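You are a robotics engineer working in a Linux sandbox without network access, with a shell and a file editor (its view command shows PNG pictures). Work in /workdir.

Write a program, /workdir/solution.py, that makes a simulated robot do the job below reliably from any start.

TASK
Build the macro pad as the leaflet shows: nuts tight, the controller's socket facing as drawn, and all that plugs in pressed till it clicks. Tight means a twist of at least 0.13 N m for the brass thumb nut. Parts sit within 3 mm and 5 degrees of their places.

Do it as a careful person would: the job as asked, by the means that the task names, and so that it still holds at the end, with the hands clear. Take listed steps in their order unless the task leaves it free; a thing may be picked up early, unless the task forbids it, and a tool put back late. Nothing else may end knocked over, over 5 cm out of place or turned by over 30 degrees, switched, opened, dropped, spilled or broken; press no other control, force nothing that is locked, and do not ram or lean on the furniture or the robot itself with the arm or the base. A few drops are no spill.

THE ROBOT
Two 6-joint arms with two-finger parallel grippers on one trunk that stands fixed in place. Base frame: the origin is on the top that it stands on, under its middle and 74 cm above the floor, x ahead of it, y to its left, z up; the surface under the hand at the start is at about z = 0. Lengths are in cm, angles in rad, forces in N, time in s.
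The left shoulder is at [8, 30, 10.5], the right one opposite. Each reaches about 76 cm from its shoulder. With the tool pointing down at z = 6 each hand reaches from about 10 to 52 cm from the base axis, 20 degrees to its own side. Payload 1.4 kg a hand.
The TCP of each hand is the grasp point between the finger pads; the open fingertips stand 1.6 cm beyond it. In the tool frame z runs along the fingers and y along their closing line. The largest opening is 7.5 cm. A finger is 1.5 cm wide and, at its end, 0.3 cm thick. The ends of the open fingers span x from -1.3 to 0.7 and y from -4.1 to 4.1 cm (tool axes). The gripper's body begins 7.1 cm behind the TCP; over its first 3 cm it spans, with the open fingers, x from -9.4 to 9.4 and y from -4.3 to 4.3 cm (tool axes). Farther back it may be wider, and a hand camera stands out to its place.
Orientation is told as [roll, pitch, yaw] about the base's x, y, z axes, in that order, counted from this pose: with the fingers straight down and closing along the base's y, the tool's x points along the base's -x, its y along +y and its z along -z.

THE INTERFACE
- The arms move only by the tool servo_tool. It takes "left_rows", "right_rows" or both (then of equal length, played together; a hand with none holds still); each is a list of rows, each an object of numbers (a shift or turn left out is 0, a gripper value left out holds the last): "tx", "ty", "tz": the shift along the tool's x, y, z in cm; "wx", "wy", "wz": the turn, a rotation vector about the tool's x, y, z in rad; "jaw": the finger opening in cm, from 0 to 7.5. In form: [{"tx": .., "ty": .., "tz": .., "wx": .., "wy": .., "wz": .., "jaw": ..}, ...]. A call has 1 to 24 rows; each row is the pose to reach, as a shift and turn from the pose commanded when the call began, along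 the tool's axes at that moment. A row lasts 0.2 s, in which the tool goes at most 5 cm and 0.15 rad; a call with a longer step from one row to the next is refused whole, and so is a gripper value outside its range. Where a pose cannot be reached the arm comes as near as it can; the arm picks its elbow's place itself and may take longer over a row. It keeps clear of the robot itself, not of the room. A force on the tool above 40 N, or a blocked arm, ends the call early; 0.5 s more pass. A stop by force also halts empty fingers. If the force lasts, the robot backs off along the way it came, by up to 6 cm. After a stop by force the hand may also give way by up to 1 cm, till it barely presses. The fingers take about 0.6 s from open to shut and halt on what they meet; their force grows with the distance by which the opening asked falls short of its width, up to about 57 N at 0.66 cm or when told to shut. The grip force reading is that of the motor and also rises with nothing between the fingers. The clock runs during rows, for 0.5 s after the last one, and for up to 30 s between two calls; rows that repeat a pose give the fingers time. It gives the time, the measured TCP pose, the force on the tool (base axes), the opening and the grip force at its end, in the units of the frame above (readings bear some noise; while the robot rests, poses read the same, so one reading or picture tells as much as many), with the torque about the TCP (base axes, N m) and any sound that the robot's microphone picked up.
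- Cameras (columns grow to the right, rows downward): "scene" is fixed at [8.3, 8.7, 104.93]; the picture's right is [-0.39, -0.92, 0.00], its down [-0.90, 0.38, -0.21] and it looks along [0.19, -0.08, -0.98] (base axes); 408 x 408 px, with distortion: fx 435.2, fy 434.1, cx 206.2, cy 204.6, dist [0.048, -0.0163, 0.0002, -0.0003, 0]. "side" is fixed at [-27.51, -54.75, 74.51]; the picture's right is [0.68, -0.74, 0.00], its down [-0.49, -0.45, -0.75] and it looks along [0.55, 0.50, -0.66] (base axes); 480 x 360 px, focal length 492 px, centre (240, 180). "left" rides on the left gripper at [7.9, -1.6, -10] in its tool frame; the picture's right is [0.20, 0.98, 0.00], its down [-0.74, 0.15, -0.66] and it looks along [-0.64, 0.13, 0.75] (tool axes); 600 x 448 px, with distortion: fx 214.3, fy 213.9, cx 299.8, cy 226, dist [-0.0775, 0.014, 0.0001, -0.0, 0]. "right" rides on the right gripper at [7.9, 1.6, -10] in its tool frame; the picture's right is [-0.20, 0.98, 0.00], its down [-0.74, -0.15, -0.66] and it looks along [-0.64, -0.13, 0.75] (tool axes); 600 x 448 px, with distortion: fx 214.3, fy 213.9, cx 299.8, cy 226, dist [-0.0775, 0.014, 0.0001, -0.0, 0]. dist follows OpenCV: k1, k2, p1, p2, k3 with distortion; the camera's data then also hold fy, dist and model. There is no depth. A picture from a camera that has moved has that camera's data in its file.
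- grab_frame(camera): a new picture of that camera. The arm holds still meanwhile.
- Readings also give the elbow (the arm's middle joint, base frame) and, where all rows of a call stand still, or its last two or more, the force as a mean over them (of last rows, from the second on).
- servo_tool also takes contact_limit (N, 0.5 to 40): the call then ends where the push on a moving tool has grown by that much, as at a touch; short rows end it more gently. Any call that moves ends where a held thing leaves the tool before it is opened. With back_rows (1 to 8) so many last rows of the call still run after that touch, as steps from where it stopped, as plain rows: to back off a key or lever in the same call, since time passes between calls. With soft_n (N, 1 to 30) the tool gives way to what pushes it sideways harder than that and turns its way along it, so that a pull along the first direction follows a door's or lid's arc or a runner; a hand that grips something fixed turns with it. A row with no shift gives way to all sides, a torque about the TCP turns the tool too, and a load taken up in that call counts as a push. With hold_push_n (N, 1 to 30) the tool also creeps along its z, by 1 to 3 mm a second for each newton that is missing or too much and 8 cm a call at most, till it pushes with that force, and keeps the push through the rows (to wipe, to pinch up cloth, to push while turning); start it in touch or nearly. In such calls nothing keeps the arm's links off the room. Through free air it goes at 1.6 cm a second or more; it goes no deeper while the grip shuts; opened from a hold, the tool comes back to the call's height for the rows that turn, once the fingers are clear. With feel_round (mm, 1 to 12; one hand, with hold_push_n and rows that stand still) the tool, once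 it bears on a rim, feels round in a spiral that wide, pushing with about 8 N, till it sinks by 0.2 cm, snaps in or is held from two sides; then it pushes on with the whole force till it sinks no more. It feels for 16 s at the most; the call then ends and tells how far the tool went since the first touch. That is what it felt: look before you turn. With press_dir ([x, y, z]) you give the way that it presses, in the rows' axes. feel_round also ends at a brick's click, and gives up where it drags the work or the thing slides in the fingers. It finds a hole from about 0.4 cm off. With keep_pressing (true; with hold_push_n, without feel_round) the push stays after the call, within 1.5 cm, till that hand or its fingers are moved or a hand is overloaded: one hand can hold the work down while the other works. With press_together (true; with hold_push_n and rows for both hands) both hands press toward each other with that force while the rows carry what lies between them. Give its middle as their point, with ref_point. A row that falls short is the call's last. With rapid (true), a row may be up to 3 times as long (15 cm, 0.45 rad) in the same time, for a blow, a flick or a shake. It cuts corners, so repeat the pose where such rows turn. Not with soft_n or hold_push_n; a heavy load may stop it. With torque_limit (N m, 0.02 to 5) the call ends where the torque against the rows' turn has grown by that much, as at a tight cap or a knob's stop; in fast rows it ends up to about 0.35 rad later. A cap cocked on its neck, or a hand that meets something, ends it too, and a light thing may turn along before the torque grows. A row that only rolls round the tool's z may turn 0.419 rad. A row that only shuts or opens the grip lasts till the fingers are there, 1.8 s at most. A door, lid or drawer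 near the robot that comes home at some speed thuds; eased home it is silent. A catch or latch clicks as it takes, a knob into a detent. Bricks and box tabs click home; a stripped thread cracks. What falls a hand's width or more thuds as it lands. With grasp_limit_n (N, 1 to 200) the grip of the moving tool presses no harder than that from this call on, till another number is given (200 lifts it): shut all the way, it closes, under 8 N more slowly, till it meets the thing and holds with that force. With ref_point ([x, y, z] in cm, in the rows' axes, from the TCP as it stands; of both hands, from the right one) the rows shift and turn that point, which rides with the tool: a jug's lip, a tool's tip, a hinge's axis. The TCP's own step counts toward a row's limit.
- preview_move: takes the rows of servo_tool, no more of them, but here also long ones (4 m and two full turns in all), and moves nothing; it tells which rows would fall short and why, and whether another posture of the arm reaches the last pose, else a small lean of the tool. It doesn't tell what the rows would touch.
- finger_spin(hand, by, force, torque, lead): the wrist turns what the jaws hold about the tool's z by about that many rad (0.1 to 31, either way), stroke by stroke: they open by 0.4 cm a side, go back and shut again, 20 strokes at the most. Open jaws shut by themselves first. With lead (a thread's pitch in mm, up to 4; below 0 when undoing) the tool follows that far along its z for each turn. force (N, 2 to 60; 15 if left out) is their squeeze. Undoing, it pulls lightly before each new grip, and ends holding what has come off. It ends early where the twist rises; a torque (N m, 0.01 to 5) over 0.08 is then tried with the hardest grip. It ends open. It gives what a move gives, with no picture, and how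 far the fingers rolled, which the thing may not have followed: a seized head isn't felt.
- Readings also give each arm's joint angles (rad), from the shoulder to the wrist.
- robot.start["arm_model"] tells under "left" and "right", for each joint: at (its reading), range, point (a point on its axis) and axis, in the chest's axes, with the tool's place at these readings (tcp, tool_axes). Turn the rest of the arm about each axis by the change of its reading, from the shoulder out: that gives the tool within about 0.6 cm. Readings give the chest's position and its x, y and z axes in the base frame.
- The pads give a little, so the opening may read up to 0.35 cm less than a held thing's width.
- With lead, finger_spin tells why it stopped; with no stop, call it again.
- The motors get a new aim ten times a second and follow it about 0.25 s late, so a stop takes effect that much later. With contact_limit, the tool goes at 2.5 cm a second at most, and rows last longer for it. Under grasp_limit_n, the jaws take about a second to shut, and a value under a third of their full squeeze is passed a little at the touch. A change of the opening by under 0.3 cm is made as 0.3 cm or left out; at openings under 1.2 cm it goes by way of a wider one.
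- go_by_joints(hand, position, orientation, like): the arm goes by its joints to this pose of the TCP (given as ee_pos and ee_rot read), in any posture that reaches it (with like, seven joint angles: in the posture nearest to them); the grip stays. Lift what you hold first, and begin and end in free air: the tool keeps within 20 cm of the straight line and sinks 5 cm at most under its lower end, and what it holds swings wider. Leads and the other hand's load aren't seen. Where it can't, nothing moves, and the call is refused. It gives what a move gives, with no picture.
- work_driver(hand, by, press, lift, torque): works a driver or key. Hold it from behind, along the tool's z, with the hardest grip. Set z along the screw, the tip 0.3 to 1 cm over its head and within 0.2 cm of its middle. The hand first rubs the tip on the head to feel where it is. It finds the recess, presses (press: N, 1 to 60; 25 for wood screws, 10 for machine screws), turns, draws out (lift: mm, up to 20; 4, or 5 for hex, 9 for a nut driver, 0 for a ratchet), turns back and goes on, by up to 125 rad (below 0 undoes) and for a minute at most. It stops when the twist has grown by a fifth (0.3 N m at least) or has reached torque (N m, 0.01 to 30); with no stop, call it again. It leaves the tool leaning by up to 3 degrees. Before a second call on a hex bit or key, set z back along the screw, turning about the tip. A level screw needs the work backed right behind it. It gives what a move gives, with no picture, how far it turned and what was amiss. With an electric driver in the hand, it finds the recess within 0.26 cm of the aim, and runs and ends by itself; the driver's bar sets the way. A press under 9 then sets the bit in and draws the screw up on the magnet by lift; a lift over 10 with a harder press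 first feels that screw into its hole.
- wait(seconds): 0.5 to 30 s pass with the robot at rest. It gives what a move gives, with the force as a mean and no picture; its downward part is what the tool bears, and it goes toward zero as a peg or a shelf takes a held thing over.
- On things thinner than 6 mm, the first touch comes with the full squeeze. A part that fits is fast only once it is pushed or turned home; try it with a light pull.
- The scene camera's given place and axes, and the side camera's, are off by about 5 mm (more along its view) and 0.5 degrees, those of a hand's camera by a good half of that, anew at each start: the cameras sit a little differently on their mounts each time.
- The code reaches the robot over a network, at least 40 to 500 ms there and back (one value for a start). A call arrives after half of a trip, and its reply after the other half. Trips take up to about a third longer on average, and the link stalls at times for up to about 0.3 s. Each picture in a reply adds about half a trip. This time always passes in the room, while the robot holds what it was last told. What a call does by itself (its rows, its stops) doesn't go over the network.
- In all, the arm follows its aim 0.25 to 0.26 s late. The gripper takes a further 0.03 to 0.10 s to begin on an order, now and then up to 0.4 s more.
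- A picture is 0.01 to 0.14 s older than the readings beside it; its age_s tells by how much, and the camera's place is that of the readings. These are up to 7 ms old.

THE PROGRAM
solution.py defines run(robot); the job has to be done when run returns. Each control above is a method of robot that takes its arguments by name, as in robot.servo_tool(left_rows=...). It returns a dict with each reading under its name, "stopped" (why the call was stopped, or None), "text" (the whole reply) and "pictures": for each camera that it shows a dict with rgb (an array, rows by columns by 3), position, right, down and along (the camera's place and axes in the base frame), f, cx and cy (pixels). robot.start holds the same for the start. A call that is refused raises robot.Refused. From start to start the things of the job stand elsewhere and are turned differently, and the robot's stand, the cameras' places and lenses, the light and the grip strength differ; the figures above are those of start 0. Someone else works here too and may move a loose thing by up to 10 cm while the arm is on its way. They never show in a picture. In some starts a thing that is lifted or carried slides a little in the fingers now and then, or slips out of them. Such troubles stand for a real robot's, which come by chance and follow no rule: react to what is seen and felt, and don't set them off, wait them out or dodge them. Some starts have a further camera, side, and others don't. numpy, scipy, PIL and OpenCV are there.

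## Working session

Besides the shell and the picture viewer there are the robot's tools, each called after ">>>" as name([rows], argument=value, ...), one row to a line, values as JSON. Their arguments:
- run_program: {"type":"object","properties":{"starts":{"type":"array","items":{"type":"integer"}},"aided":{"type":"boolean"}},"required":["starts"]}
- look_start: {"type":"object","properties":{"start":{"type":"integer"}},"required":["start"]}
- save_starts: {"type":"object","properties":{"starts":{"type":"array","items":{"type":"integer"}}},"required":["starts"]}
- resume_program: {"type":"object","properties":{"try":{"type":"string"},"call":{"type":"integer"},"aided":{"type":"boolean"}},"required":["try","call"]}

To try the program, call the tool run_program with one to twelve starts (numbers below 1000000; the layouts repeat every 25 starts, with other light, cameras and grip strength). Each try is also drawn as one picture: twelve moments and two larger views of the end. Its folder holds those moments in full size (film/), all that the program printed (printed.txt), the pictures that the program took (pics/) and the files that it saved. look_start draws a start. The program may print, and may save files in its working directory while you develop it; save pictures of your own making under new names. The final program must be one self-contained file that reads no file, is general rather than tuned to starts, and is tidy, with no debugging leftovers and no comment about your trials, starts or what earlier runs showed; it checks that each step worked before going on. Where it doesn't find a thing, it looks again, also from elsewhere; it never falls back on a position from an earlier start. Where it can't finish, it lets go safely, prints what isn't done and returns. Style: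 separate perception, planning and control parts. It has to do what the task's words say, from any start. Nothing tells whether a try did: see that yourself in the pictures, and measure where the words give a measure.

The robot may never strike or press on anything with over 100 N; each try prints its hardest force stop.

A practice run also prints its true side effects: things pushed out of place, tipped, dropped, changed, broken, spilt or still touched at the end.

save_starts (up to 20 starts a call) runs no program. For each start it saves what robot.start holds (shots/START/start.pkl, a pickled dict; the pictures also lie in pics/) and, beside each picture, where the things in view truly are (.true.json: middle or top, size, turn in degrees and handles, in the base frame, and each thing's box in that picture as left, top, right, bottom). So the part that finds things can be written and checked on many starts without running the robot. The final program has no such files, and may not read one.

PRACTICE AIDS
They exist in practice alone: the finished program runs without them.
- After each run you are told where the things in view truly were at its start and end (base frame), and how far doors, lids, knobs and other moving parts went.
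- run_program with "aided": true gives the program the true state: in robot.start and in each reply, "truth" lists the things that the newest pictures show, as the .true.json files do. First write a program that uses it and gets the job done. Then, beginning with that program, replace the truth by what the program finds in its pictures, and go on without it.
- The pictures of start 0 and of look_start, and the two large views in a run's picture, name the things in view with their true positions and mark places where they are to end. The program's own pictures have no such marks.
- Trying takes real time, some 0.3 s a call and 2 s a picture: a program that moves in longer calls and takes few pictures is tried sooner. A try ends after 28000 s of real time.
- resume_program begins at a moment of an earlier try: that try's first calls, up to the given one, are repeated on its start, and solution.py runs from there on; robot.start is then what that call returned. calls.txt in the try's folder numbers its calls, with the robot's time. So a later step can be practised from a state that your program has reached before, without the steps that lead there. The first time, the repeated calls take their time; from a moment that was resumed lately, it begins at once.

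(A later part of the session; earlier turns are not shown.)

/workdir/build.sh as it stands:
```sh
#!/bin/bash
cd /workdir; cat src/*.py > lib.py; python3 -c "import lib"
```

```bash
cd /workdir; cat src/50_room.py src/55_grasps.py
```

```text
# ================================================================ planning: ways through the air

# The trunk between the arms, as balls (x, y, z, radius).
MAST = np.array([(0, 0, 0, 6.2), (0, 0, 3.5, 6.2), (0, 0, 8, 4.8), (0, 0, 12, 3.8)]
                + [(-0.25 * (z - 12), 0, z, 3.4) for z in range(16, 50, 4)], float)
BENCH_GAP, BENCH_PIPE = 6.4, (3.7, 8.3, 1.1)      # beyond the table's right edge: a bench, and a pipe (gap, z, radius)
LEAFLET_SLOPE = 1.08
CRUISE = 8.6          # the grasp point's height between places
NO_LOAD = np.zeros((0, 4))


def ball_gaps(first, second):
    return np.linalg.norm(first[:, None, :3] - second[:, :3], axis=-1) - first[:, None, 3] - second[:, 3]


def carry_balls(frame, balls):
    return np.c_[carry(frame, balls[:, :3]), balls[:, 3]]


def finger_balls(opening):
    slices = ((0, 0.2, 1.0, 0.6), (-0.7, 0.3, -0.5, 1.3), (-1.2, 0.6, -2.5, 1.7), (-3, 0.8, -4, 1.8),
              (-0.8, 1.0, -5.5, 1.7), (-4.6, 1.0, -5.7, 1.7))
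    return np.array([(x, side * (opening / 2 + y), z, radius) for x, y, z, radius in slices for side in (-1, 1)])


class Room:
    """What the arms have to keep clear of."""

    def __init__(self, scene):
        self.scene = scene

    def margin(self, balls):
        """The least gap between these balls and the furniture, the leaflets and the trunk."""
        x, y, z, radius = balls.T
        beyond = self.scene.table_end - y
        gaps = [BENCH_GAP - beyond - radius, np.hypot(BENCH_PIPE[0] - beyond, BENCH_PIPE[1] - z) - BENCH_PIPE[2] - radius,
                ball_gaps(balls, MAST)]
        if x.max() > 35:
            feet, places = self.scene.leaflets.T[:, :, None]
            front = (feet - x) * math.sin(LEAFLET_SLOPE) + z * math.cos(LEAFLET_SLOPE)
            gaps.append(np.hypot(np.maximum(front, 0), np.maximum(np.abs(y - places) - 1, 0)) - radius)
        return min(gap.min() for gap in gaps)

    def headroom(self, balls):
        """The least gap between these balls and the things on the table."""
        low = balls[balls[:, 2] - balls[:, 3] < 6]
        return (low[:, 2] - low[:, 3] - np.maximum(self.scene.heights(low[:, :3], 1.5), 1.2)).min() if len(low) else math.inf

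    def clearance(self, body, hand, opening=WIDE_OPEN, load=NO_LOAD, others=NO_LOAD):
        """The least gap of an arm with its hand at this pose to the room, to itself and to other balls."""
        joints = body.posture(hand, 0.015)
        if joints is None:
            return -math.inf
        links, gripper = body.arm_balls(joints), body.hand_balls(joints)
        moving = np.vstack([gripper[:-2], carry_balls(hand, np.vstack([finger_balls(opening), load]))])
        whole = np.vstack([moving, gripper[-2:], links[11:]])
        return min(self.margin(whole), self.headroom(gripper), ball_gaps(moving, links[:10]).min(),
                   ball_gaps(whole, others).min(initial=99) - 1.0)

    def parking(self, body):
        """Where a hand waits."""
        for bearing in np.sign(body.chain.foot[1]) * np.radians([45, 30, 15, 0]):
            hand = tool_pose([*(body.chain.foot + 22 * np.array([math.cos(bearing), math.sin(bearing)])), 11], bearing)
            if self.clearance(body, hand) > 3.5:
                break
        return hand


def raised(body, hand, height):
    """The pose above another at this height; where the arm can't get there, as high as it can."""
    for level in np.arange(height, hand[2, 3], -1.0):
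        higher = body.leaning(shifted(z=level - hand[2, 3]) @ hand, 0.2)
        if higher is not None:
            return higher
    return hand


def sweep(body, start, end, inner=None):
    """Poses from one pose to another round the arm's foot, by way of an inner radius if one is given."""
    def polar(hand):
        away = hand[:2, 3] - body.chain.foot
        bearing = math.atan2(away[1], away[0])
        return np.array([norm(away), bearing, hand[2, 3], wrapped(hand_yaw(hand) - bearing)])

    marks = [polar(start), polar(end)]
    leans = [pose(rotation(-UP * hand_yaw(hand)) @ hand[:3, :3]) for hand in (start, end)]
    if inner is not None:
        marks[1:1] = [np.r_[inner, mark[1], max(mark[2], CRUISE), mark[3]] for mark in marks]
    legs = [max(math.hypot(b[0] - a[0], (b[1] - a[1]) * max(a[0], b[0]), b[2] - a[2]) / 4.0,
                abs(b[1] + b[3] - a[1] - a[3]) / 0.135, abs(b[3] - a[3]) / 0.2, 1e-3) for a, b in zip(marks, marks[1:])]
    count = math.ceil(max(sum(legs), norm(turn_vector(inverse(leans[0]) @ leans[1])) / 0.1))
    stations, path = np.cumsum([0] + legs) / sum(legs), []
    for share in np.arange(1, count) / count:
        reach, bearing, height, turn = (np.interp(share, stations, values) for values in np.array(marks).T)
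        spot = body.chain.foot + reach * np.array([math.cos(bearing), math.sin(bearing)])
        hand = flat_pose(*spot, height, bearing + turn) @ blend(*leans, share)
        leant = body.leaning(hand)
        path.append(hand if leant is None else leant)
    return path + [end]


def route(room, body, start, goal, opening=WIDE_OPEN, load=NO_LOAD, others=NO_LOAD):
    """Poses that lead up from the start, across and down to the goal; None if no way is clear."""
    def clear(hand):
        return room.clearance(body, hand, opening, load, others)

    def sag(hand):
        return CRUISE - 3.6 - carry(hand, load[:, :3])[:, 2].min(initial=99)

    first, last = raised(body, start, CRUISE), raised(body, goal, CRUISE)
    needed = min(2.0, max(clear(first), 0.0), clear(last)) - 0.4
    if needed < -0.4:
        return None
    ways = []
    for inner in (None, 30.0, 22.0):
        path = sweep(body, first, last, inner)
        lack = max(max(needed - clear(hand), sag(hand) - max(sag(first), sag(last), 0)) for hand in path)
        ways.append((lack, [first] + path + [goal]))
        if lack <= 0:
            break
    lack, path = min(ways, key=lambda way: way[0])
    return path if lack < 1.0 else None


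class Survey:
    """Chooses the places to look from, so that the table is seen twice and from many postures."""

    GOOD = 4.5      # pixels per cm

    def __init__(self, room, variant):
        self.room, self.grid, self.variant = room, Grid(2.0), variant
        self.points = self.grid.points(0.5)
        self.seen = np.zeros(self.grid.shape)
        self.candidates, self.rolls = {}, {"left": [], "right": []}

    def _cover(self, lens, camera, clear):
        pixels = lens.project(carry(inverse(camera), self.points))
        steep = camera[2, 3] / np.linalg.norm(self.points - camera[:3, 3], axis=-1)
        return clear(pixels) & (level_sharpness(lens, camera, self.points) * steep > self.GOOD)

    def add(self, view):
        self.rolls[view.body.side].append(view.body.joints(view.reading)[5])
        self.seen += self._cover(view.lens, view.camera, lambda pixels: view.shows(pixels, 12))

    def _prepare(self, body, lens):
        free = cv2.erode(beside_gripper(lens, body, WIDE_OPEN), np.ones((25, 25)), borderValue=0)
        found = []
        for reach, bearing, turn, pitch in itertools.product(
                (17, 25, 33, 39), np.radians(np.arange(-100, 101, 20) + 7 * self.variant % 20), (-1.7, -0.85, 0, 0.85, 1.7), (0.25, 0)):
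            spot = body.chain.foot + reach * np.array([math.cos(bearing), math.sin(bearing)])
            hand = tool_pose([*spot, 11.5], bearing + turn, pitch)
            joints = body.posture(hand, 0.06)
            if joints is not None:
                cover = self._cover(lens, hand @ body.camera_in_hand(),
                                    lambda pixels: sample(free, pixels, cv2.INTER_NEAREST, cv2.BORDER_CONSTANT) > 0)
                found.append((hand, joints, cover))
        return found

    def next_way(self, body, lens, start, others, wanted, least_gain):
        """The way to the pose that shows most of the wanted cells still unseen; None if none is worth it."""
        if body.side not in self.candidates:
            self.candidates[body.side] = self._prepare(body, lens)
        need = np.select([self.seen == 0, self.seen == 1], [1.0, 0.3]) * wanted
        need *= (self.grid.y > self.room.scene.table_end) & (np.hypot(self.grid.x, self.grid.y) > 7)
        options, here = self.candidates[body.side], body.chain.solve(start, stretch=True)
        gains = np.array([need[cover].sum() for _, _, cover in options])
        effort = np.array([1 + 0.12 * np.abs(joints - here).max()
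                           + 0.3 * (np.abs(self.rolls[body.side] - joints[5]) < 0.6).sum() for _, joints, _ in options])
        for index in np.argsort(-gains / effort):
            hand = options[index][0]
            if gains[index] >= least_gain and self.room.clearance(body, hand, others=others) > 3.5:
                way = route(self.room, body, start, hand, others=others)
                if way is not None:
                    del options[index]
                    return way
        return None


# ================================================================ planning: grasps

HARDEST = 200.0
PLATE_GRIP = 15.0
PLATE_BITE = 0.5          # how far the fingertips reach past the middle of a plate's edge, if the table lets them
NUT_OPENING = 3.2
ALONG, ACROSS = (0.0, math.pi), (math.pi / 2, -math.pi / 2)      # the hand's yaws at which its fingers close along v, along u
PITCHES = (0.0, -0.2, 0.2, -0.4, 0.4, -0.55, 0.55, -0.7, 0.7)

# For fitting a part: how high over its foot the fingertips end, and the hand's yaws that leave the fingers room on the pad.
FITTING = {NUT: (0.4, ()), KNOB: (0.5, ALONG), CONTROLLER: (0.8, ACROSS), DISPLAY: (0.45, ALONG + ACROSS),
           **{part: (0.78, ALONG) for part in SWITCHES.values()}, **{part: (0.4, ALONG) for part in CAPS.values()}}


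class Grasp:
    """A way to hold a thing."""

    def __init__(self, tips, yaw, pitch, width, gap, cost, force=HARDEST, fitting=True, touching=False):
        self.hand = tool_pose(tips, yaw, pitch) @ shifted(z=-FINGERTIP)      # in the thing's frame
        self.yaw, self.cost, self.force = yaw, cost + 3 * abs(pitch), force
        self.width, self.opening = width, width + gap
        self.fitting = fitting        # whether the thing can be built in as it is held
        self.touching = touching      # whether the fingertips are set on something before they shut

    def sweep(self):
        """Points in the hand's frame that the fingers' ends take up as they come down open and shut."""
        across = (self.width / 2 + 0.35, self.opening / 2 + 0.1, self.opening / 2 + 0.45)
        along = ((-0.6, 1.4), (0, 1.4), (0.65, 1.4), (-1.2, 0.7), (0.7, 0.7), (-2.4, -0.7), (-0.8, -0.7), (0.7, -0.7), (-3.3, -1.8))
        return np.array([(x, side * y, z) for x, z in along for y in across for side in (-1, 1)])


def fingertips(opening):
    return np.vstack([finger_corners(opening, side)[:4] for side in (-1, 1)])


def plate_grasps(plate, frame):
    """Ways to take a plate: by its long edges, and the circuit board also by its encoder."""
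    grasps, heavy = [], plate is BASE
    for yaw, pitch, u in itertools.product(ALONG, PITCHES, (0, -1, 1) if heavy else (0, -1.6, 1.6, -3.2, 3.2, -4.8, 4.8)):
        tips = np.array([u, 0, -plate.thickness / 2]) + PLATE_BITE * tool_pose([0, 0, 0], yaw, pitch)[:3, 2]
        grasp = Grasp(tips, yaw, pitch, 2 * HALF_WIDTH - 0.05, 1.25, (1.0 if heavy else 0.3) * abs(u), HARDEST if heavy else PLATE_GRIP)
        lowest = carry(frame @ grasp.hand, fingertips(grasp.opening))[:, 2].min()
        grasp.hand = shifted(z=max(-lowest, 0) / frame[2, 2]) @ grasp.hand
        grasp.cost, grasp.touching = grasp.cost + 2 * max(-lowest, 0), lowest < 0.15
        grasps.append(grasp)
    if plate is BOARD:
        grasps += [Grasp([KNOB_U, 0, 0.17 + 0.4 * abs(pitch)], yaw, pitch, 1.15, 1.2, 0.8)
                   for yaw in ALONG + ACROSS for pitch in (0, -0.2, 0.2, -0.4)]
    return grasps


@functools.cache
def part_grasps(part):
    """Ways to take a small part: upright ones with which it can be fitted, and any with which it can be moved."""
    grasps, tips = [], [0, 0, FITTING[part][0]]
    for yaw in ALONG + ACROSS if part.turns else np.arange(-5, 7) * math.pi / 6:
        width = 2 * part.half_sizes[0 if yaw in ACROSS else 1] - 0.12
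        if part is not CONTROLLER:
            grasps.append(Grasp(tips, yaw, 0, width, 1.0, 0))
        elif yaw in ACROSS:
            grasps.append(Grasp(tips, yaw, 0, 0.89, 0.56, 0, touching=True))      # by the header on its board
        grasps += [Grasp([0, 0, 0.3 + 0.55 * abs(pitch)], yaw, pitch, width, 1.1, 0.3 * width, fitting=False) for pitch in PITCHES]
    return grasps


# ================================================================ planning: moves

Move = collections.namedtuple("Move", "cost body grasp target")


class Planner:
    """Chooses the arm, the grasp and the place for each move.

    Where a thing may go is given as its landings: a function of an arm's body and a grasp that lists (cost, pose).
    """

    def __init__(self, room, bodies):
        self.room, self.scene, self.bodies = room, room.scene, bodies
        self.tried = []      # poses in which a hand has gone for something
        self.others = {}
        for body, other in zip(bodies, bodies[::-1]):
            joints = other.posture(room.parking(other))
            self.others[body] = np.vstack([other.arm_balls(joints), other.hand_balls(joints)])

    def strain(self, body, hand, opening, load=NO_LOAD):
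        """The cost of working with the hand in this pose and just above it; infinite where that can't be done."""
        gap = self.room.clearance(body, hand, opening, load, self.others[body])
        if gap > 0.1:
            gap = min(gap, self.room.clearance(body, shifted(z=3.5) @ hand, opening, load, self.others[body]))
        if gap <= 0.1:
            return math.inf
        slack = min(body.slack(body.posture(place, 0)).min() for place in (hand, shifted(z=3.5) @ hand))
        return 1.5 * max(1.5 - gap, 0) + 4 * max(0.2 - slack, 0) if slack > 0.04 else math.inf

    def obstruction(self, hands, grasps, but):
        """For each pose of a hand with its grasp, the cost of what is or may be in the fingers' way."""
        points = np.array([carry(hand, grasp.sweep()) for hand, grasp in zip(hands, grasps)])
        struck = (points[..., 2] < self.scene.heights(points, 0.15, but)) & (points[..., 2] > 0)
        unsure = (points[..., 2] < 1.8) & ~self.scene.vacant(points)
        return 0.08 * unsure.sum(1) + 3.0 * struck.any(1) + 0.5 * struck.sum(1)

    def moves(self, thing, frame, landings):
        """All the ways to take a thing at this pose to one of its landings."""
        for grasp in plate_grasps(thing, frame) if thing in LAYERS else part_grasps(thing):
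            for body in self.bodies:
                if body.posture(frame @ grasp.hand) is not None:
                    cost, target = min(landings(body, grasp), key=lambda landing: landing[0], default=(math.inf, None))
                    if cost < math.inf:
                        cost += grasp.cost + self.strain(body, frame @ grasp.hand, grasp.opening)
                    if cost < math.inf:
                        yield Move(cost, body, grasp, target)

    def ranked(self, thing, frame, landings):
        """Those moves, the safest first."""
        moves = list(self.moves(thing, frame, landings))
        if not moves:
            return []
        hands = [frame @ move.grasp.hand for move in moves]
        costs = self.obstruction(hands, [move.grasp for move in moves], (thing,))
        costs += [1.5 * sum(norm(twist_of(inverse(hand) @ old) * [1, 1, 1, 4, 4, 4]) < 0.7 for old in self.tried) for hand in hands]
        return sorted((move._replace(cost=move.cost + cost) for move, cost in zip(moves, costs)), key=lambda move: move.cost)

    def stack_landings(self, plate, pad):
        """A plate's poses on the stack, in the pad's frame."""
        def landings(body, grasp):
            for turn in (np.eye(4), HALF_TURN)[:plate.turns]:
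                target = shifted(z=LAYER_TOP[plate]) @ turn
                hand = pad @ target @ grasp.hand
                cost = self.strain(body, shifted(z=0.7) @ hand, grasp.opening)
                if cost < math.inf:
                    points = carry(shifted(z=0.4) @ hand, grasp.sweep())
                    yield cost + 3.0 * (points[:, 2] < self.scene.heights(points, 0.15, (plate, self.scene.top, BASE))).any(), target
        return landings

    def stroke(self, body, seat, pad):
        """The least and the greatest yaw between which a hand can turn a nut."""
        place = carry(pad, seat.place + [0, 0, 0.5 + FINGERTIP])
        away = place[:2] - body.chain.foot
        yaws = math.atan2(away[1], away[0]) + np.arange(-1.95, 2.0, 0.15)
        easy = [self.strain(body, tool_pose(place, yaw), NUT_OPENING) < 1.4 for yaw in yaws]
        runs = [[yaw for yaw, _ in run] for good, run in itertools.groupby(zip(yaws, easy), lambda pair: pair[1]) if good]
        run = max(runs, key=len, default=[0.0])
        spare = max(run[-1] - run[0] - 3.0, 0) / 2
        return run[0] + spare, run[-1] - spare

    def approaches(self, body, seat, pad):
        """The yaws on the pad at which a hand can serve a seat, each with its cost."""
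        if seat.part is NUT:
            low, high = self.stroke(body, seat, pad)
            return [(4 / (high - low) - 1.3, high - yaw_of(pad))] if high - low > 1.4 else []
        tips = seat.place + [0, 0, FITTING[seat.part][0] + FINGERTIP]
        costs = [(self.strain(body, pad @ tool_pose(tips, yaw), 3.5), yaw) for yaw in FITTING[seat.part][1]]
        return [(cost + 0.3 * (yaw != 0), yaw) for cost, yaw in costs if cost < math.inf]

    def seat_landings(self, seat, pad):
        """A small part's poses in its seat, in the pad's frame."""
        approaches, turns = {body: self.approaches(body, seat, pad) for body in self.bodies}, seat.part.turns

        def landings(body, grasp):
            return [(cost, flat_pose(*seat.place, yaw - grasp.yaw)) for cost, yaw in approaches[body]
                    if grasp.fitting and (turns == 0 or abs(wrapped(yaw - grasp.yaw, 2 * math.pi / turns)) < 0.1)]
        return landings

    def hardship(self, pad):
        """The cost of the worst seat of a pad that stands here."""
        worst = 0.0
        for seat in NUT_SEATS + [PLUG_SEATS[i] for i in (0, 2, 5, -1)]:
            costs = [cost for body in self.bodies for cost, _ in self.approaches(body, seat, pad)]
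            worst = max(worst, min(costs, default=math.inf))
            if worst == math.inf:
                break
        return worst

    def pad_on(self, base):
        """The pad's frame on a base at this pose, turned the way that is less work."""
        def work(pad):
            jobs = [(plate, self.stack_landings(plate, pad)) for plate in (BOARD, SWITCH_PLATE)]
            jobs.append((CONTROLLER, self.seat_landings(PLUG_SEATS[0], pad)))
            known = [(thing, self.scene.whereabouts(thing), landings) for thing, landings in jobs]
            return self.hardship(pad) + sum(min([move.cost for move in self.moves(*job)] + [4.0 if job[0] in LAYERS else 1.5])
                                            for job in known if job[1] is not None)
        return min((levelled(base, 0), levelled(base, 0) @ HALF_TURN), key=work)

    def free_places(self, thing, frame, margin):
        """Poses on the table with bare table all round, the handiest first."""
        grid = Grid(1.0, (0, 48), (self.scene.table_end, self.scene.kit_end))
        points = grid.points(0.7)
        free = self.scene.vacant(points) | over(thing, frame, points, 1.0)[0] & (frame[2, 3] < thing.rest + 0.3)
        free = (free & (self.scene.heights(points, 0.5, (thing,) if thing in LAYERS else ()) == 0)).astype(np.uint8)
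        reach = np.min([np.abs(np.linalg.norm(points[..., :2] - body.chain.foot, axis=-1) - 28) for body in self.bodies], 0)
        costs = 0.05 * np.maximum(reach - 5, 0) + 0.04 * np.linalg.norm(points[..., :2] - frame[:2, 3], axis=-1)
        window, places = Grid(1.0, (-13, 14), (-13, 14)).points(0), []
        for turn in np.arange(-5, 7) * math.pi / 6:
            yaw = yaw_of(frame) + turn
            footprint = over(thing, flat_pose(yaw=yaw), window, margin)[0].astype(np.uint8)
            cells = np.argwhere(cv2.erode(free, footprint, borderValue=0))
            places += [(costs[i, j] + 0.1 * abs(turn), i, j, yaw) for i, j in cells if thing in LAYERS or i % 2 == j % 2 == 0]
        return [flat_pose(grid.x[i, j], grid.y[i, j], thing.rest, yaw) for _, i, j, yaw in sorted(places)]

    def onto_table(self, thing, frame, holds, useful):
        """The first of these moves that can end on a free place of the table that is useful; None if none can."""
        for margin in (1.6, 1.0) if thing in LAYERS else (2.6, 1.8):
            for target in self.free_places(thing, frame, margin):
                for move in holds:
                    load = carry_balls(inverse(move.grasp.hand), thing.balls)
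                    if self.strain(move.body, target @ move.grasp.hand, move.grasp.opening, load) < 1.0:
                        if useful(target):
                            return move._replace(target=target)
                        break
        return None

    def aside(self, thing, frame, useful):
        """A move that puts a thing on a free place of the table that is useful; None if there is none."""
        moves = self.ranked(thing, frame, lambda body, grasp: [(0.0, None)])
        holds = [move for body in self.bodies for move in [move for move in moves if move.body is body][:2]]
        return self.onto_table(thing, frame, [move for move in moves if any(move is hold for hold in holds)
                                              and move.cost < moves[0].cost + 2.5], useful)

    def next_move(self, thing, frame, landings):
        """The next move on a thing's way to one of its landings, and whether it is the last."""
        def direct(place):
            return any(move.cost < 1.5 for move in self.moves(thing, place, landings))

        def handier(place):
            return abs(place[1, 3]) < abs(frame[1, 3]) - 4 and 18 < place[0, 3] < 36

        moves = self.ranked(thing, frame, landings)
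        if moves and moves[0].cost < 4.0:
            return moves[0], True
        relay = self.aside(thing, frame, direct)
        if moves and (relay is None or relay.cost + 1.5 > moves[0].cost):
            return moves[0], True
        return relay or self.aside(thing, frame, handier), False
```

```bash
cd /workdir; cat src/60_arm.py src/70_job.py; cat solution.py; cat dev.py; cat harness.py; cat prep.py; cat show.py
```

```text
# ================================================================ control: one arm

ROW_KEYS = ("tx", "ty", "tz", "wx", "wy", "wz")


class Trouble(Exception):
    """A step did not work."""


class Arm:
    """One arm, moved to true poses of its hand."""

    def __init__(self, robot, side):
        self.robot, self.side = robot, side
        self.body = Body(side, robot.start)
        self.table_colour = TABLE_RGB
        self.other = None
        self.load = NO_LOAD
        self._note(robot.start)

    def _note(self, reply):
        self.reading = read_pose(reply, self.side)
        self.opening = reply[self.side + "_width"]
        self.reply = reply
        return reply

    @property
    def hand(self):
        return self.body.hand(self.reading)

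    def balls(self):
        joints = self.body.joints(self.reading)
        return np.vstack([self.body.arm_balls(joints), self.body.hand_balls(joints),
                          carry_balls(self.hand, finger_balls(self.opening))])

    def view_of(self, picture):
        balls = np.vstack([self.body.arm_balls(self.body.joints(self.reading)), self.other.balls(), MAST])
        view = View(picture, self.body, self.reading, self.opening, balls, self.table_colour)
        self.table_colour = view.table
        return view

    def look(self):
        return self.view_of(self.robot.grab_frame(camera=self.side)["pictures"][self.side])

    def play(self, rows, **options):
        return self._note(self.robot.servo_tool(**{self.side + "_rows": rows}, **options))

    def follow(self, hands, jaw=None, stride=4.2, **options):
        """Moves the hand through these poses; False if it was stopped."""
        steps, last = [], self.reading
        for goal in map(self.body.reading_for, hands):
            gap = twist_of(inverse(last) @ goal)
            count = math.ceil(max(norm(gap[:3]) / stride, norm(gap[3:]) / 0.146) - 1e-3)
            steps += [blend(last, goal, (i + 1) / count) for i in range(count)]
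            last = goal
        while steps:
            gap = twist_of(inverse(self.reading) @ steps[0])
            count = math.ceil(max(norm(gap[:3]) / 4.9, norm(gap[3:]) / 0.148))
            steps[:0] = [blend(self.reading, steps[0], i / count) for i in range(1, count)]
            batch, steps = steps[:24], steps[24:]
            rows = [dict(zip(ROW_KEYS, twist_of(inverse(self.reading) @ step).tolist())) for step in batch]
            if jaw is not None:
                rows = [dict(row, jaw=float(jaw)) for row in rows]
            if self.play(rows, **options)["stopped"] or norm(self.reading[:3, 3] - batch[-1][:3, 3]) > 4:
                return False
        return True

    def miss(self, hand, lever=3.0):
        """How far the hand is from a pose, counting a turn by what it does at the lever's end."""
        gap = twist_of(inverse(self.hand) @ hand)
        return math.hypot(norm(gap[:3]), lever * norm(gap[3:]))

    def settle(self, hand, within=0.12, lever=3.0, tries=3):
        """Corrects the hand's pose till it is near enough."""
        for _ in range(tries):
            if self.miss(hand, lever) > within:
                self.follow([hand], stride=1.5)

    def set_jaw(self, opening, **options):
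        self.play([{"jaw": float(opening)}], **options)


# ================================================================ control: the job

class Builder:
    def __init__(self, robot):
        self.right, self.left = self.arms = Arm(robot, "right"), Arm(robot, "left")
        self.right.other, self.left.other = self.left, self.right
        self.scene = Scene([arm.body for arm in self.arms])
        self.room = Room(self.scene)
        self.first_views = [arm.view_of(robot.start["pictures"][arm.side]) for arm in self.arms]
        self.lens = self.first_views[0].lens

    def travel(self, arm, goal, jaw=None):
        opening = max(arm.opening, jaw or 0)
        way = route(self.room, arm.body, arm.hand, goal, opening, arm.load, arm.other.balls())
        if way is None or not arm.follow(way, jaw):
            raise Trouble("the way is blocked")

    def park(self, arm):
        outward = 1 if arm is self.left else -1
        for bearing in outward * np.radians([45, 30, 15, 0]):
            spot = arm.body.chain.foot + 22 * np.array([math.cos(bearing), math.sin(bearing)])
            hand = tool_pose([*spot, 11], bearing)
            if self.room.clearance(arm.body, hand) > 3.5 or bearing == 0:
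                if norm(arm.hand[:3, 3] - hand[:3, 3]) > 5:
                    self.travel(arm, hand, WIDE_OPEN)
                return

    def survey(self):
        survey, scene = Survey(self.room), self.scene
        x, y = survey.grid.x, survey.grid.y
        for view in self.first_views:
            survey.add(view)
            scene.views.append(view)
        for arm, wanted, gain, most in ((self.left, (y > -6) & (y < 28), 4, 5), (self.right, y < 8, 14, 11)):
            for _ in range(most):
                scene.table_end = table_end(scene.views)
                way = survey.next_way(arm.body, self.lens, arm.hand, arm.other.balls(), wanted & (x > 1) & (x < 54), gain)
                if way is None:
                    break
                arm.follow(way)
                scene.views.append(arm.look())
                survey.add(scene.views[-1])
            if arm is self.left:
                self.park(arm)
        scene.calibrate()
import sys; sys.path.insert(0,'/workdir')
from harness import *
def run(robot):
    B,pad,held=restore(robot,'/workdir/runs/028_start12/knob.pkl'); rekey(B.scene); arm=B.right; B.room.leaflets=[(45.5,-50,-6)]
    t0=time.time(); name='knob'
    def log(s,w=None): P(s,w,txt(arm),[t[1:4] for t in true_of(arm.reply,name,'base')],round(time.time()-t0))
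    def where(): return deg(twist_of(inverse(pad@shifted(KNOB_U,0,2.2))@arm.hand@held))
    where.frame=pad
    def wiggle(r):
        arm.play([{'tx':r*math.cos(a),'ty':r*math.sin(a)} for a in np.arange(8)*math.pi/4]+[{}]); log(f'wiggle {r}',where())
    log('start',where())
    for aim in (None,(0,-.15),(.14,-.08),(.06,.02),(-.05,-.08),(.06,-.2),(.06,-.08)):
        if aim: hop(arm,where,np.array(aim),.5,1.0); log('hop',where())
        for r in (.25,.45):
            if where()[2]>.85: wiggle(r)
    if where()[2]<.85:
        for n in (4,8,12,16,20,25,30):
            r=arm.play([{}]*4,hold_push_n=n); log(n,where())
            if 'snap' in r['text'] or 'click' in r['text']: break
    arm.play([{}]*4,hold_push_n=1); log('unload',where()); arm.look()
    arm.set_jaw(2.8); log('open',where()); arm.follow([shifted(z=4)@arm.hand]); arm.look(); arm.set_jaw(6.8)
    # is moving the pad counted as a side effect?
    g=plate_grasps(BASE,pad@shifted(z=.89))[0][1]; h=pad@shifted(z=.89)@g
    B.travel(arm,shifted(z=4)@h); arm.follow([h]); arm.set_jaw(0,grasp_limit_n=30); log('grip')
    arm.follow([shifted(z=2.5)@h]); log('lifted'); h=shifted(0,-9,0)@h@flat_pose(yaw=.7)
    arm.follow([shifted(z=2.5)@h]); arm.follow([h]); arm.set_jaw(7); arm.follow([shifted(z=6)@h]); log('moved')
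"""development helpers"""
import numpy as np, cv2, json, pickle
from scipy.spatial.transform import Rotation as Rot
R0=np.diag([-1.,1,-1])
def rpy2R(r): return Rot.from_euler('xyz',r).as_matrix()@R0
def R2rpy(R): return Rot.from_matrix(R@R0).as_euler('xyz')
def loadpic(path):
    j=json.load(open(path+'.json')); j['rgb']=cv2.imread(path+'.png')[:,:,::-1].copy(); return j
def KD(p):
    return np.array([[p['f'],0,p['cx']],[0,p.get('fy',p['f']),p['cy']],[0,0,1.]]), np.array(p.get('dist',[0]*5),float)
def camR(p): return np.array([p['right'],p['down'],p['along']],float).T
def proj(p,X):
    K,D=KD(p); Xc=(np.atleast_2d(X)-np.array(p['position']))@camR(p)
    return cv2.projectPoints(Xc,np.zeros(3),np.zeros(3),K,D)[0].reshape(-1,2)
def ray(p,uv):
    K,D=KD(p); n=cv2.undistortPoints(np.array(uv,float).reshape(-1,1,2),K,D).reshape(-1,2)
    d=np.c_[n,np.ones(len(n))]@camR(p).T; return d/np.linalg.norm(d,axis=1,keepdims=True)
def onplane(p,uv,z=0):
    d=ray(p,uv); o=np.array(p['position']); return o+d*((z-o[2])/d[:,2:3])
def tri(obs):
    A=np.zeros((3,3));b=np.zeros(3)
    for p,uv in obs:
        d=ray(p,uv)[0];M=np.eye(3)-np.outer(d,d);A+=M;b+=M@np.array(p['position'])
    return np.linalg.solve(A,b)
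def montage(ims,cols):
    h=max(i.shape[0] for i in ims); w=max(i.shape[1] for i in ims)
    ims=[cv2.copyMakeBorder(i,0,h-i.shape[0],0,w-i.shape[1],cv2.BORDER_CONSTANT) for i in ims]
    while len(ims)%cols: ims.append(np.zeros_like(ims[0]))
    return np.vstack([np.hstack(ims[i:i+cols]) for i in range(0,len(ims),cols)])
def up(im,s): return cv2.resize(im,None,fx=s,fy=s,interpolation=cv2.INTER_CUBIC)
def ortho(p,c,yaw,w,h,S,z):
    """top view centred on c; image right = direction yaw"""
    ex=np.array([np.cos(yaw),np.sin(yaw),0]); ey=np.array([-np.sin(yaw),np.cos(yaw),0])
    a,b=np.meshgrid((np.arange(int(w*S))-(int(w*S)-1)/2)/S,-(np.arange(int(h*S))-(int(h*S)-1)/2)/S)
    X=np.array([c[0],c[1],z])+a[...,None]*ex+b[...,None]*ey
    uv=proj(p,X.reshape(-1,3)).reshape(*a.shape,2).astype(np.float32)
    return cv2.remap(np.ascontiguousarray(p['rgb'][:,:,::-1]),uv[...,0],uv[...,1],cv2.INTER_CUBIC)
import glob
KEY={'macro pad base':'base','cork sheet':'cork','green circuit board':'board','white spacer':'spacer','macro pad switch plate':'plate','orange top frame':'frame'}
def truth(s):
    th={}
    for f in glob.glob(f'/workdir/shots/{s%25}/pics/*.true.json'):
        for t in json.load(open(f))['things']: th[(t['name'],tuple(t['centre']))]=t
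    return list(th.values())
def plates_true(s): return {KEY[t['name']]:t for t in truth(s) if t['name'] in KEY}
def views(s): return pickle.load(open(f'/workdir/v/views{s}.pkl','rb'))
SURVEYED=[0,1,2,3,4,5,6,7,8,9,10,11,12,13,14]
def flat_picture(v,frame,w,h,S):
    import lib
    a,b=np.meshgrid((np.arange(int(w*S))-(int(w*S)-1)/2)/S,-(np.arange(int(h*S))-(int(h*S)-1)/2)/S)
    px=v.project(lib.carry(frame,np.stack([a,b,0*a],-1)))
    return lib.sample(v.raw,px,cv2.INTER_CUBIC)[...,::-1].copy(), v.shows(px)
def crop(v,X,half,scale):
    c=np.round(v.project(np.array([X],float))[0]).astype(int)
    im=cv2.getRectSubPix(np.ascontiguousarray(v.raw[...,::-1]),(2*half+1,2*half+1),(float(c[0]),float(c[1])))
    return up(im,scale)
import sys; sys.path.insert(0,'/workdir')
from lib import *
import pickle,time
np.set_printoptions(suppress=True,linewidth=200,precision=2)
log=open('log.txt','w',buffering=1)
def P(*a): print(*a,file=log)
def show(f): return f"{f[:3,3]} yaw {np.degrees(yaw_of(f)):.1f} lean {np.degrees(f[2,:2])}"
def deg(t): return t*[1,1,1,57.3,57.3,57.3]
def txt(a):
    r=a.reply; snd=[l for l in r['text'].split('\n') if not l.startswith(('left','right','chest','t:'))]
    return f"stopped={r['stopped']} w={a.opening} gf={r[a.side+'_finger_force']} F={r[a.side+'_contact_force']} t={r['t']} {snd}"
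def restore(robot,path):
    data=pickle.load(open(path,'rb')); S,bodies=data[:2]
    r=robot.wait(seconds=.5)
    B=Builder.__new__(Builder); B.arms=[]
    for b in bodies:
        a=Arm.__new__(Arm); a.robot=robot; a.side=b.side; a.body=b; a.table_colour=S.views[-1].table; a.load=NO_LOAD; a._note(r); B.arms.append(a)
    B.right,B.left=B.arms; B.right.other,B.left.other=B.left,B.right
    B.scene=S; B.room=Room(S); B.lens=S.views[0].lens
    return (B,)+tuple(data[2:])
def save(B,path,*more):
    for v in B.scene.views: v.forget()
    pickle.dump((B.scene,[a.body for a in B.arms])+more,open(path,'wb'))
BYNAME={p.name:p for p in LAYERS}
def rekey(S): S.marks={BYNAME[p.name]:m for p,m in S.marks.items()}
TOP=sum(p.thickness for p in LAYERS)
def locate(v,part,guess,spread=(.5,.5,.03,.005,.005,.2),reaches=(8,5,3,2,2)):
    f,_,_,a,b=fit_rims([v],part,guess,spread,reaches); return f,a,b
def take(B,arm,part,xy,yaw,tip,opening,force=200,hyaw=None,pitch=0,touch=False):
    """hyaw: hand yaw in the part's frame"""
    f=flat_pose(*xy,0,yaw); g=tool_pose([0,0,tip],hyaw,pitch)@shifted(z=-FINGERTIP)
    B.travel(arm,shifted(z=4.5)@f@g,opening)
    v=arm.look(); B.scene.add(v); f2,a,b=locate(v,part,f); P(part.name,'seen',a,b,show(f2))
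    f=levelled(f2,0) if part.period else flat_pose(*f2[:2,3],0,yaw)
    h=f@g
    arm.follow([shifted(z=1.5)@h]); arm.settle(shifted(z=1.2)@h,.1)
    arm.follow([h],stride=.7); arm.settle(h,.09,tries=2); P('down',txt(arm),deg(twist_of(inverse(h)@arm.hand)))
    if touch: arm.play([{}]*3,hold_push_n=2); P('touch',txt(arm),deg(twist_of(inverse(h)@arm.hand)))
    v=arm.look(); f2,a,b=locate(v,part,f,(.2,.2,.03,.005,.005,.05),(5,3,2,2)); P('close look',a,b,deg(twist_of(inverse(f)@f2)))
    arm.set_jaw(0,grasp_limit_n=force); P('grip',txt(arm),deg(twist_of(inverse(h)@arm.hand)))
    held=inverse(arm.hand)@f2
    arm.follow([shifted(z=1)@arm.hand,shifted(z=3)@arm.hand],stride=1.5); P('lifted',txt(arm),true_of(arm.reply,part.name.split()[0]))
    v=arm.look(); f3,a,b=locate(v,part,v.hand@held,(.2,.2,.05,.02,.02,.05),(5,3,2,2))
    P('held',deg(twist_of(inverse(g)@inverse(held)))); P('in hand',a,b,deg(twist_of(inverse(v.hand@held)@f3)))
    return inverse(v.hand)@f3
def see_pad(B,arm,pad):
    v=arm.look(); sg=B.scene.add(v).get(TOP_FRAME)
    f=B.scene.marks[TOP_FRAME].frame
    if sg is not None: P('pad seen',sg.agreeing,sg.shown,deg(twist_of(inverse(f)@sg.frame)))
    f=f if abs(wrapped(yaw_of(f)-yaw_of(pad)))<1.5 else f@HALF_TURN
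    P('pad',show(f)); return levelled(f,0),v
def true_of(r,*names):
    return [(t['name'],t['centre'],t['yaw'],t['tilt'])+tuple(f'{k}={t[k]}' for k in t if k not in('name','centre','yaw','tilt','size','box','foot_top_z')) for t in (r.get('truth') or []) if any(n in t['name'] for n in names)]
HOLES=Plate("holes","white",.3,SWITCH_PLATE.windows,two_way=False,holed=False)
_k=(np.abs(HOLES.points[:,0])<7.2)&(np.abs(HOLES.points[:,1])<2.2)
HOLES.points,HOLES.normals,HOLES.vague=HOLES.points[_k],HOLES.normals[_k],HOLES.vague[_k]
def insert(B,arm,part,held,pad,seat,turn,top,push,log,off=(0,0),**kw):
    """top: height of what stands in the way"""
    def goal(p,z): return shifted(z=z)@p@seat@flat_pose(*off,0,turn)@inverse(held)
    up=top-seat[2,3]
    B.travel(arm,goal(pad,up+2)); arm.follow([goal(pad,up+.7)],stride=1)
    pad,v=see_pad(B,arm,pad)
    f3,a,b=locate(v,part,v.hand@held,(.2,.05,.05,.02,.02,.02),(3,2,2)); P('in hand',a,b,deg(twist_of(inverse(v.hand@held)@f3)),'in tool',held[:3,3])
    v.mask_solid(carry(f3,part.corners))
    for pl,z in ((TOP_FRAME,TOP),(HOLES,TOP-.3)):
        f,a,b=locate(v,pl,pad@shifted(z=z),(.2,.2,.05,.003,.003,.01),(4,3,2,2)); P(pl.name,a,b,deg(twist_of(inverse(pad@seat)@f@shifted(z=-z)@seat)))
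    pad=f@shifted(z=-z)
    def where(): return deg(twist_of(inverse(pad@seat@flat_pose(yaw=turn))@arm.hand@held))
    where.frame=pad@flat_pose(yaw=turn)
    arm.settle(goal(pad,up+.25),.08); log('above',where())
    return pad,where
def hop(arm,where,aim,sink,lift):
    d=arm.hand[:3,:3].T@where.frame[:3,:3]@np.r_[aim-where()[:2],0]
    row=lambda z:{'tx':float(d[0]),'ty':float(d[1]),'tz':z}
    arm.play([{'tz':-sink-lift},row(-sink-lift),row(-sink-lift+.1),row(-sink),row(-sink/2),row(0),row(0)])
def hops(arm,where,name,n,sd,down,seed=0,centre=(0,0),sink=.5,lift=.6):
    rng=np.random.default_rng(seed); depth=where()[2]-down+sink; rec=[]
    arm.play([{'tz':depth/2},{'tz':depth},{'tz':depth}])
    for i in range(n+1):
        if i: hop(arm,where,np.array(centre)+rng.normal(0,sd,2),sink,lift)
        w=where(); rec.append(w); P('hop',w,arm.reply[arm.side+'_contact_force'],[t[1:4] for t in true_of(arm.reply,name)],[l for l in arm.reply['text'].split('\n') if not l.startswith(('left','right','chest','t:'))])
    return rec
def put(B,arm,held,f,opening):
    g=f@inverse(held); B.travel(arm,shifted(z=1.5)@g); arm.follow([shifted(z=.3)@g],stride=.7); arm.play([{}]*3,hold_push_n=2)
    P('put',txt(arm),deg(twist_of(inverse(g)@arm.hand))); arm.set_jaw(opening); arm.follow([shifted(z=3)@arm.hand])
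def choose(B,arm,xy,yaw,tip,hyaws,pad,seat,turns,opening):
    out=[]
    for hy in hyaws:
        for turn in turns:
            g=tool_pose([0,0,tip],hy)@shifted(z=-FINGERTIP)
            a,b=flat_pose(*xy,0,yaw)@g,pad@seat@flat_pose(yaw=turn)@g
            c=min(B.room.clearance(arm.body,shifted(z=z)@h,opening) for h in (a,b) for z in (0,4))
            if c>0: out.append((max(abs(arm.body.posture(h,0)[5]) for h in (a,b)),hy,turn))
    P('options',out); return min(out)[1:]
# recorded surveys (old View.joints) -> calibrated views + plates, in v/fineN.pkl
from lib import *
from dev import *
import re,sys,time
np.set_printoptions(suppress=True,linewidth=200)
NM=dict(zip(LAYERS,('base','cork','board','spacer','plate','frame')))
for s in [int(a) for a in sys.argv[1:]] or SURVEYED:
    vs=pickle.load(open(glob.glob(f'runs/00[89]_start{s}/views.pkl')[0],'rb')); T=plates_true(s); o=[]
    for v in vs: v.reading=v.body.chain.forward(v.joints)[0]; v.update()
    A=Atlas([vs[0].body,vs[1].body]); A.views=vs
    ties=tie_points(vs); A.settle_ties(ties)
    F=find_plates(vs,(TOP_FRAME,SWITCH_PLATE,BOARD,SPACER,CORK,BASE),lambda x,y:(x<50)&(y<T['frame']['centre'][1]+12)); M={}
    for p,(f,sh) in F.items():
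        M[p]=Landmark(f,(p.thickness,) if p is BASE else (p.thickness+STICK_TOP,)); A.landmarks.append(M[p])
    for it in range(2):
        for p,m in M.items():
            m.sightings=[g for g in (Sighting(v,p,m.frame,[.3,.3,.3,.03,.02,.02]) for v in best_views(vs,m.frame,10)) if g.good]
        A.settle(4)
    for p in LAYERS:
        if p not in M: o.append(NM[p]+' MISSING'); continue
        f=M[p].frame; t=T[NM[p]]; c=carry(f,[0,0,{'board':.9,'base':.8}.get(NM[p],-p.thickness/2)])
        d=c-t['centre']
        o.append(f"{NM[p][:2]} {F[p][1]:.2f} {d[0]:.1f},{d[1]:.1f},{d[2]:.2f} y{wrapped(np.degrees(yaw_of(f))-t['yaw'],180 if p.two_way else 360):.0f} t{np.degrees(tilt_of(f))-t['tilt']:.1f}")
    print(s,'|'.join(o))
    for v in vs: v.forget()
    pickle.dump((vs,{NM[p]:m.frame for p,m in M.items()}),open(f'v/fine{s}.pkl','wb'))
import sys,glob
from dev import *
run=glob.glob(f'runs/{sys.argv[1]}*')[0]; box=eval(sys.argv[2]); sc=float(sys.argv[3]); cols=int(sys.argv[4])
fs=sorted(f for f in glob.glob(run+'/pics/*.png') if 'left' in f[-9:] or 'right' in f[-10:])
sel=sys.argv[5] if len(sys.argv)>5 else ':'
fs=eval(f'fs[{sel}]') if ':' in sel else [fs[i] for i in eval('['+sel+']')]
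ims=[]
for f in fs:
    im=cv2.imread(f)[box[1]:box[3],box[0]:box[2]]; im=cv2.resize(im,None,fx=sc,fy=sc,interpolation=cv2.INTER_CUBIC if sc>1 else cv2.INTER_AREA)
    ims.append(cv2.putText((255*(im/255.)**.75).astype(np.uint8),f.split('/')[-1][:-4],(3,14),0,.5,(0,255,255)))
cv2.imwrite('v/a.png',montage(ims,cols))
```

View /workdir/start0/pics/000_scene.png

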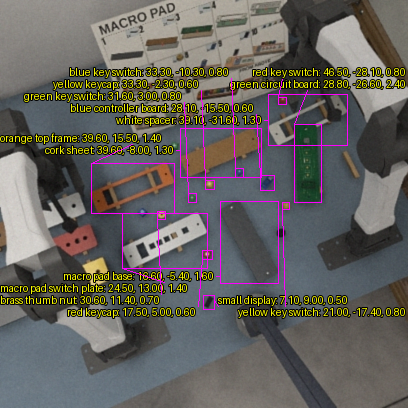

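```bash
cd /workdir; ./build.sh; ls runs; ls runs/029* runs/028*; cat runs/028*/log.txt | cut -c1-220 | tail -40; ls -la v/*.pkl | head -40; cat shots/0/pics/000_scene.true.json | head -c 1500
```

```text
003_start0
004_start0
005_start0
006_start0
007_start0
008_start0
008_start4
008_start7
009_start1
009_start10
009_start11
009_start12
009_start13
009_start14
009_start2
009_start3
009_start5
009_start6
009_start8
009_start9
010_start12
011_start10
011_start12
012_start12
013_start12
014_start12
015_start12
016_start12
017_start12
018_start12
019_start12
020_start12
021_start12
022_start12
023_start12
024_start12
025_start12
026_start12
027_start12
028_start12
029_start12
runs/028_start12:
calls.txt
display.pkl
film
film.png
knob.pkl
log.txt
pics
printed.txt
red key switch.pkl
red keycap.pkl
s.pkl
solution.py

runs/029_start12:
calls.txt
film
film.png
log.txt
pics
printed.txt
solution.py
close look 12 40 [ 0.08 -0.09  0.    0.    0.   -0.03]
grip stopped=None w=1.85 gf=55.8 F=[-0.4, -1.6, 0.4] t=569.0 [] [ 0.04 -0.07  0.08  0.07  0.24  0.09]
lifted stopped=None w=1.85 gf=55.9 F=[0.1, 0.7, -0.2] t=570.2 [] []
held [0.12 0.02 0.08 0.07 0.23 0.06]
in hand 14 16 [-0.03  0.02 -0.01  0.03 -0.08  0.13]
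pad seen 98 140 [-0.05  0.06  0.04  0.28  0.18  0.2 ]
pad [ 23.37 -21.01   2.01] yaw 85.9 lean [ 0.08 -0.19]
in hand 7 18 [-0.16  0.02 -0.01 -0.12 -0.07  0.04] in tool [-0.1  -0.    1.99]
top frame 99 128 [-0.08  0.08 -0.    0.    0.02  0.2 ]
holes 57 74 [ 0.08  0.13  0.01 -0.01  0.01  0.02]
above [-0.05 -0.01  1.26  0.22  0.27 -0.2 ] stopped=None w=1.85 gf=55.5 F=[-0.1, -0.9, 0.4] t=574.9 [] [] 451
hop [ 0.04 -0.11  0.99 -0.06  0.04 -0.19] [-0.2, 0.4, 3.2] [] []
hop [ 0.04 -0.03  0.73 -0.23 -0.02 -0.07] [1.1, 1.5, -0.2] [] []
hop [ 0.08 -0.09  0.65 -0.18  0.26 -0.08] [-0.2, 0.2, 0.2] [] []
hop [-0.06  0.18  1.05 -0.18  0.44  0.15] [1.7, -0.2, 5.6] [] []
hop [ 0.06  0.14  1.06 -0.34  0.38  0.1 ] [0.8, 0.3, 6.8] [] []
hop [-0.01 -0.11  0.62 -0.35  0.43  0.04] [0.8, 0.8, 0.8] [] []
hop [-0.02 -0.14  0.57 -0.35  0.32  0.04] [1.3, 0.6, -1.1] [] []
hop [-0.32  0.16  1.06 -0.08  0.55  0.14] [1.1, 1.6, 5.8] [] []
hop [-0.19 -0.03  1.06 -0.3   0.38  0.04] [-0.1, 0.4, 5.8] [] []
hop [-0.   -0.1   0.98 -0.24  0.38  0.26] [0.0, 1.7, 7.2] [] []
hop [-0.09 -0.02  1.07 -0.3   0.38  0.15] [-0.7, 0.9, 6.3] [] []
hop [ 0.04  0.18  1.07 -0.4   0.38  0.21] [-0.4, 0.2, 5.3] [] []
hop [-0.07  0.14  1.05 -0.34  0.32  0.04] [-0.2, 0.7, 5.0] [] []
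hop [ 0.19 -0.01  1.07 -0.34  0.44  0.15] [0.4, 0.5, 6.5] [] []
hop [-0.02 -0.14  0.97 -0.35  0.38  0.04] [-0.1, 1.3, 3.8] [] []
centre [ 0.02 -0.11] 3
aim [-0.03 -0.14  0.97 -0.46  0.15  0.05] stopped=None w=1.85 gf=55.8 F=[-0.2, 0.0, 2.7] t=606.4 [] [] 525
aim [ 0.   -0.16  0.96 -0.3   0.38  0.04] stopped=None w=1.85 gf=55.7 F=[-0.7, 1.6, 5.2] t=608.4 [] [] 531
aim [ 0.   -0.11  0.96 -0.46  0.15  0.1 ] stopped=None w=1.85 gf=56.1 F=[0.0, 0.5, 3.1] t=610.4 [] [] 537
aim [ 0.01 -0.09  0.96 -0.46  0.15  0.1 ] stopped=None w=1.85 gf=55.8 F=[-0.2, 0.5, 2.2] t=612.4 [] [] 543
aim [-0.09 -0.    1.07 -0.19  0.44  0.2 ] stopped=None w=1.85 gf=55.8 F=[-0.5, 0.1, 5.6] t=614.4 [] [] 549
8 [-0.1  -0.01  1.07 -0.19  0.49  0.15] stopped=None w=1.85 gf=55.9 F=[-0.3, 0.9, 7.9] t=615.8 [] [] 554
12 [-0.09 -0.01  1.05 -0.19  0.49  0.15] stopped=None w=1.85 gf=56.3 F=[0.3, 0.9, 11.5] t=617.2 [] [] 559
16 [-0.11 -0.01  1.03 -0.63  0.03  0.17] stopped=None w=1.85 gf=56.0 F=[-0.1, 0.8, 12.8] t=618.6 [] [] 565
20 [-0.12 -0.04  0.97 -0.85 -0.14  0.06] stopped=None w=1.85 gf=56.2 F=[-1.5, 1.5, 19.9] t=620.0 [] [] 571
25 [-0.16 -0.    0.92 -0.96  0.03  0.06] stopped=None w=1.85 gf=56.5 F=[-1.3, 2.0, 21.4] t=621.4 [] [] 578
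30 [-0.47 -0.    0.3  -1.27  0.64  0.05] stopped=None w=1.85 gf=55.9 F=[-0.6, 0.0, 12.5] t=622.9 [] [] 583
open [-0.75  0.09 -0.71 -0.69  1.94  0.13] stopped=stopped in row 1 (right hand): the force on the tool passed its limit at 40 N (the readings are from after the stop); the commanded pose is now the measured one w=2.85 g
up None stopped=None w=4.03 gf=0.1 F=[0.8, -0.4, -0.1] t=626.0 ['stops so far: 1, the hardest at 40 N'] [] 592
-rw-r--r-- 1 agent agent 22602352 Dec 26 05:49 v/fine0.pkl
-rw-r--r-- 1 agent agent 20450130 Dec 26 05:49 v/fine1.pkl
-rw-r--r-- 1 agent agent 20450130 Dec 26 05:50 v/fine10.pkl
-rw-r--r-- 1 agent agent 20450130 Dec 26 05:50 v/fine11.pkl
-rw-r--r-- 1 agent agent 20450130 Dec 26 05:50 v/fine12.pkl
-rw-r--r-- 1 agent agent 20450130 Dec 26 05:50 v/fine13.pkl
-rw-r--r-- 1 agent agent 20450130 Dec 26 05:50 v/fine14.pkl
-rw-r--r-- 1 agent agent 20450130 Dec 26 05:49 v/fine2.pkl
-rw-r--r-- 1 agent agent 20450130 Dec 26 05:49 v/fine3.pkl
-rw-r--r-- 1 agent agent 23678463 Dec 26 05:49 v/fine4.pkl
-rw-r--r-- 1 agent agent 20450130 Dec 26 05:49 v/fine5.pkl
-rw-r--r-- 1 agent agent 20450130 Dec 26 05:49 v/fine6.pkl
-rw-r--r-- 1 agent agent 23678463 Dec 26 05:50 v/fine7.pkl
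-rw-r--r-- 1 agent agent 20450130 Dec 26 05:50 v/fine8.pkl
-rw-r--r-- 1 agent agent 20450130 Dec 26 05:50 v/fine9.pkl
-rw-r--r-- 1 agent agent   393384 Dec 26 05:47 v/sight.pkl
{"time_s": 0.0, "things": [{"name": "macro pad base", "centre": [16.6, -5.4, 1.6], "size": [20.0, 5.6, 3.2], "yaw": 5.0, "tilt": 0, "foot_top_z": [0.0, 3.2], "box": [220, 201, 278, 283]}, {"name": "cork sheet", "centre": [39.6, -8.0, 1.3], "size": [20.0, 5.6, 0.2], "yaw": -90.0, "tilt": 0, "foot_top_z": [1.2, 1.4], "box": [180, 128, 261, 177]}, {"name": "green circuit board", "centre": [28.8, -26.6, 2.4], "size": [20.0, 5.6, 2.1], "yaw": -23.0, "tilt": 1, "foot_top_z": [1.2, 3.5], "box": [294, 124, 321, 202]}, {"name": "white spacer", "centre": [39.1, -31.6, 1.3], "size": [20.0, 5.6, 0.2], "yaw": -87.0, "tilt": 0, "foot_top_z": [1.2, 1.4], "box": [268, 94, 347, 145]}, {"name": "macro pad switch plate", "centre": [24.5, 13.0, 1.4], "size": [20.0, 5.6, 0.3], "yaw": -87.0, "tilt": 0, "foot_top_z": [1.2, 1.5], "box": [122, 213, 207, 268]}, {"name": "orange top frame", "centre": [39.6, 15.5, 1.4], "size": [20.0, 5.6, 0.3], "yaw": -90.0, "tilt": 0, "foot_top_z": [1.2, 1.5], "box": [91, 163, 174, 213]}, {"name": "brass thumb nut", "centre": [46.7, -38.0, 0.7], "size": [1.8, 1.8, 1.3], "yaw": -114.0, "tilt": 0, "foot_top_z": [0.0, 1.3]}, {"name": "brass thumb nut", "centre": [30.6, 11.4, 0.7], "size": [1.8, 1.8, 1.3], "yaw": 44.0, "tilt": 0, "foot_top_z": [0.0, 1.3], "box": [157, 211, 165, 219]}, {"name": "blue controller board", "centre": [28.1, -15.5, 0.6], "size": [1.8, 3.5, 1.2], "yaw": -151.0, "tilt": 0, "foot_top_z": [0.0, 1.2], "box": [260, 175, 274, 190]}, {"name": "small dis
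```

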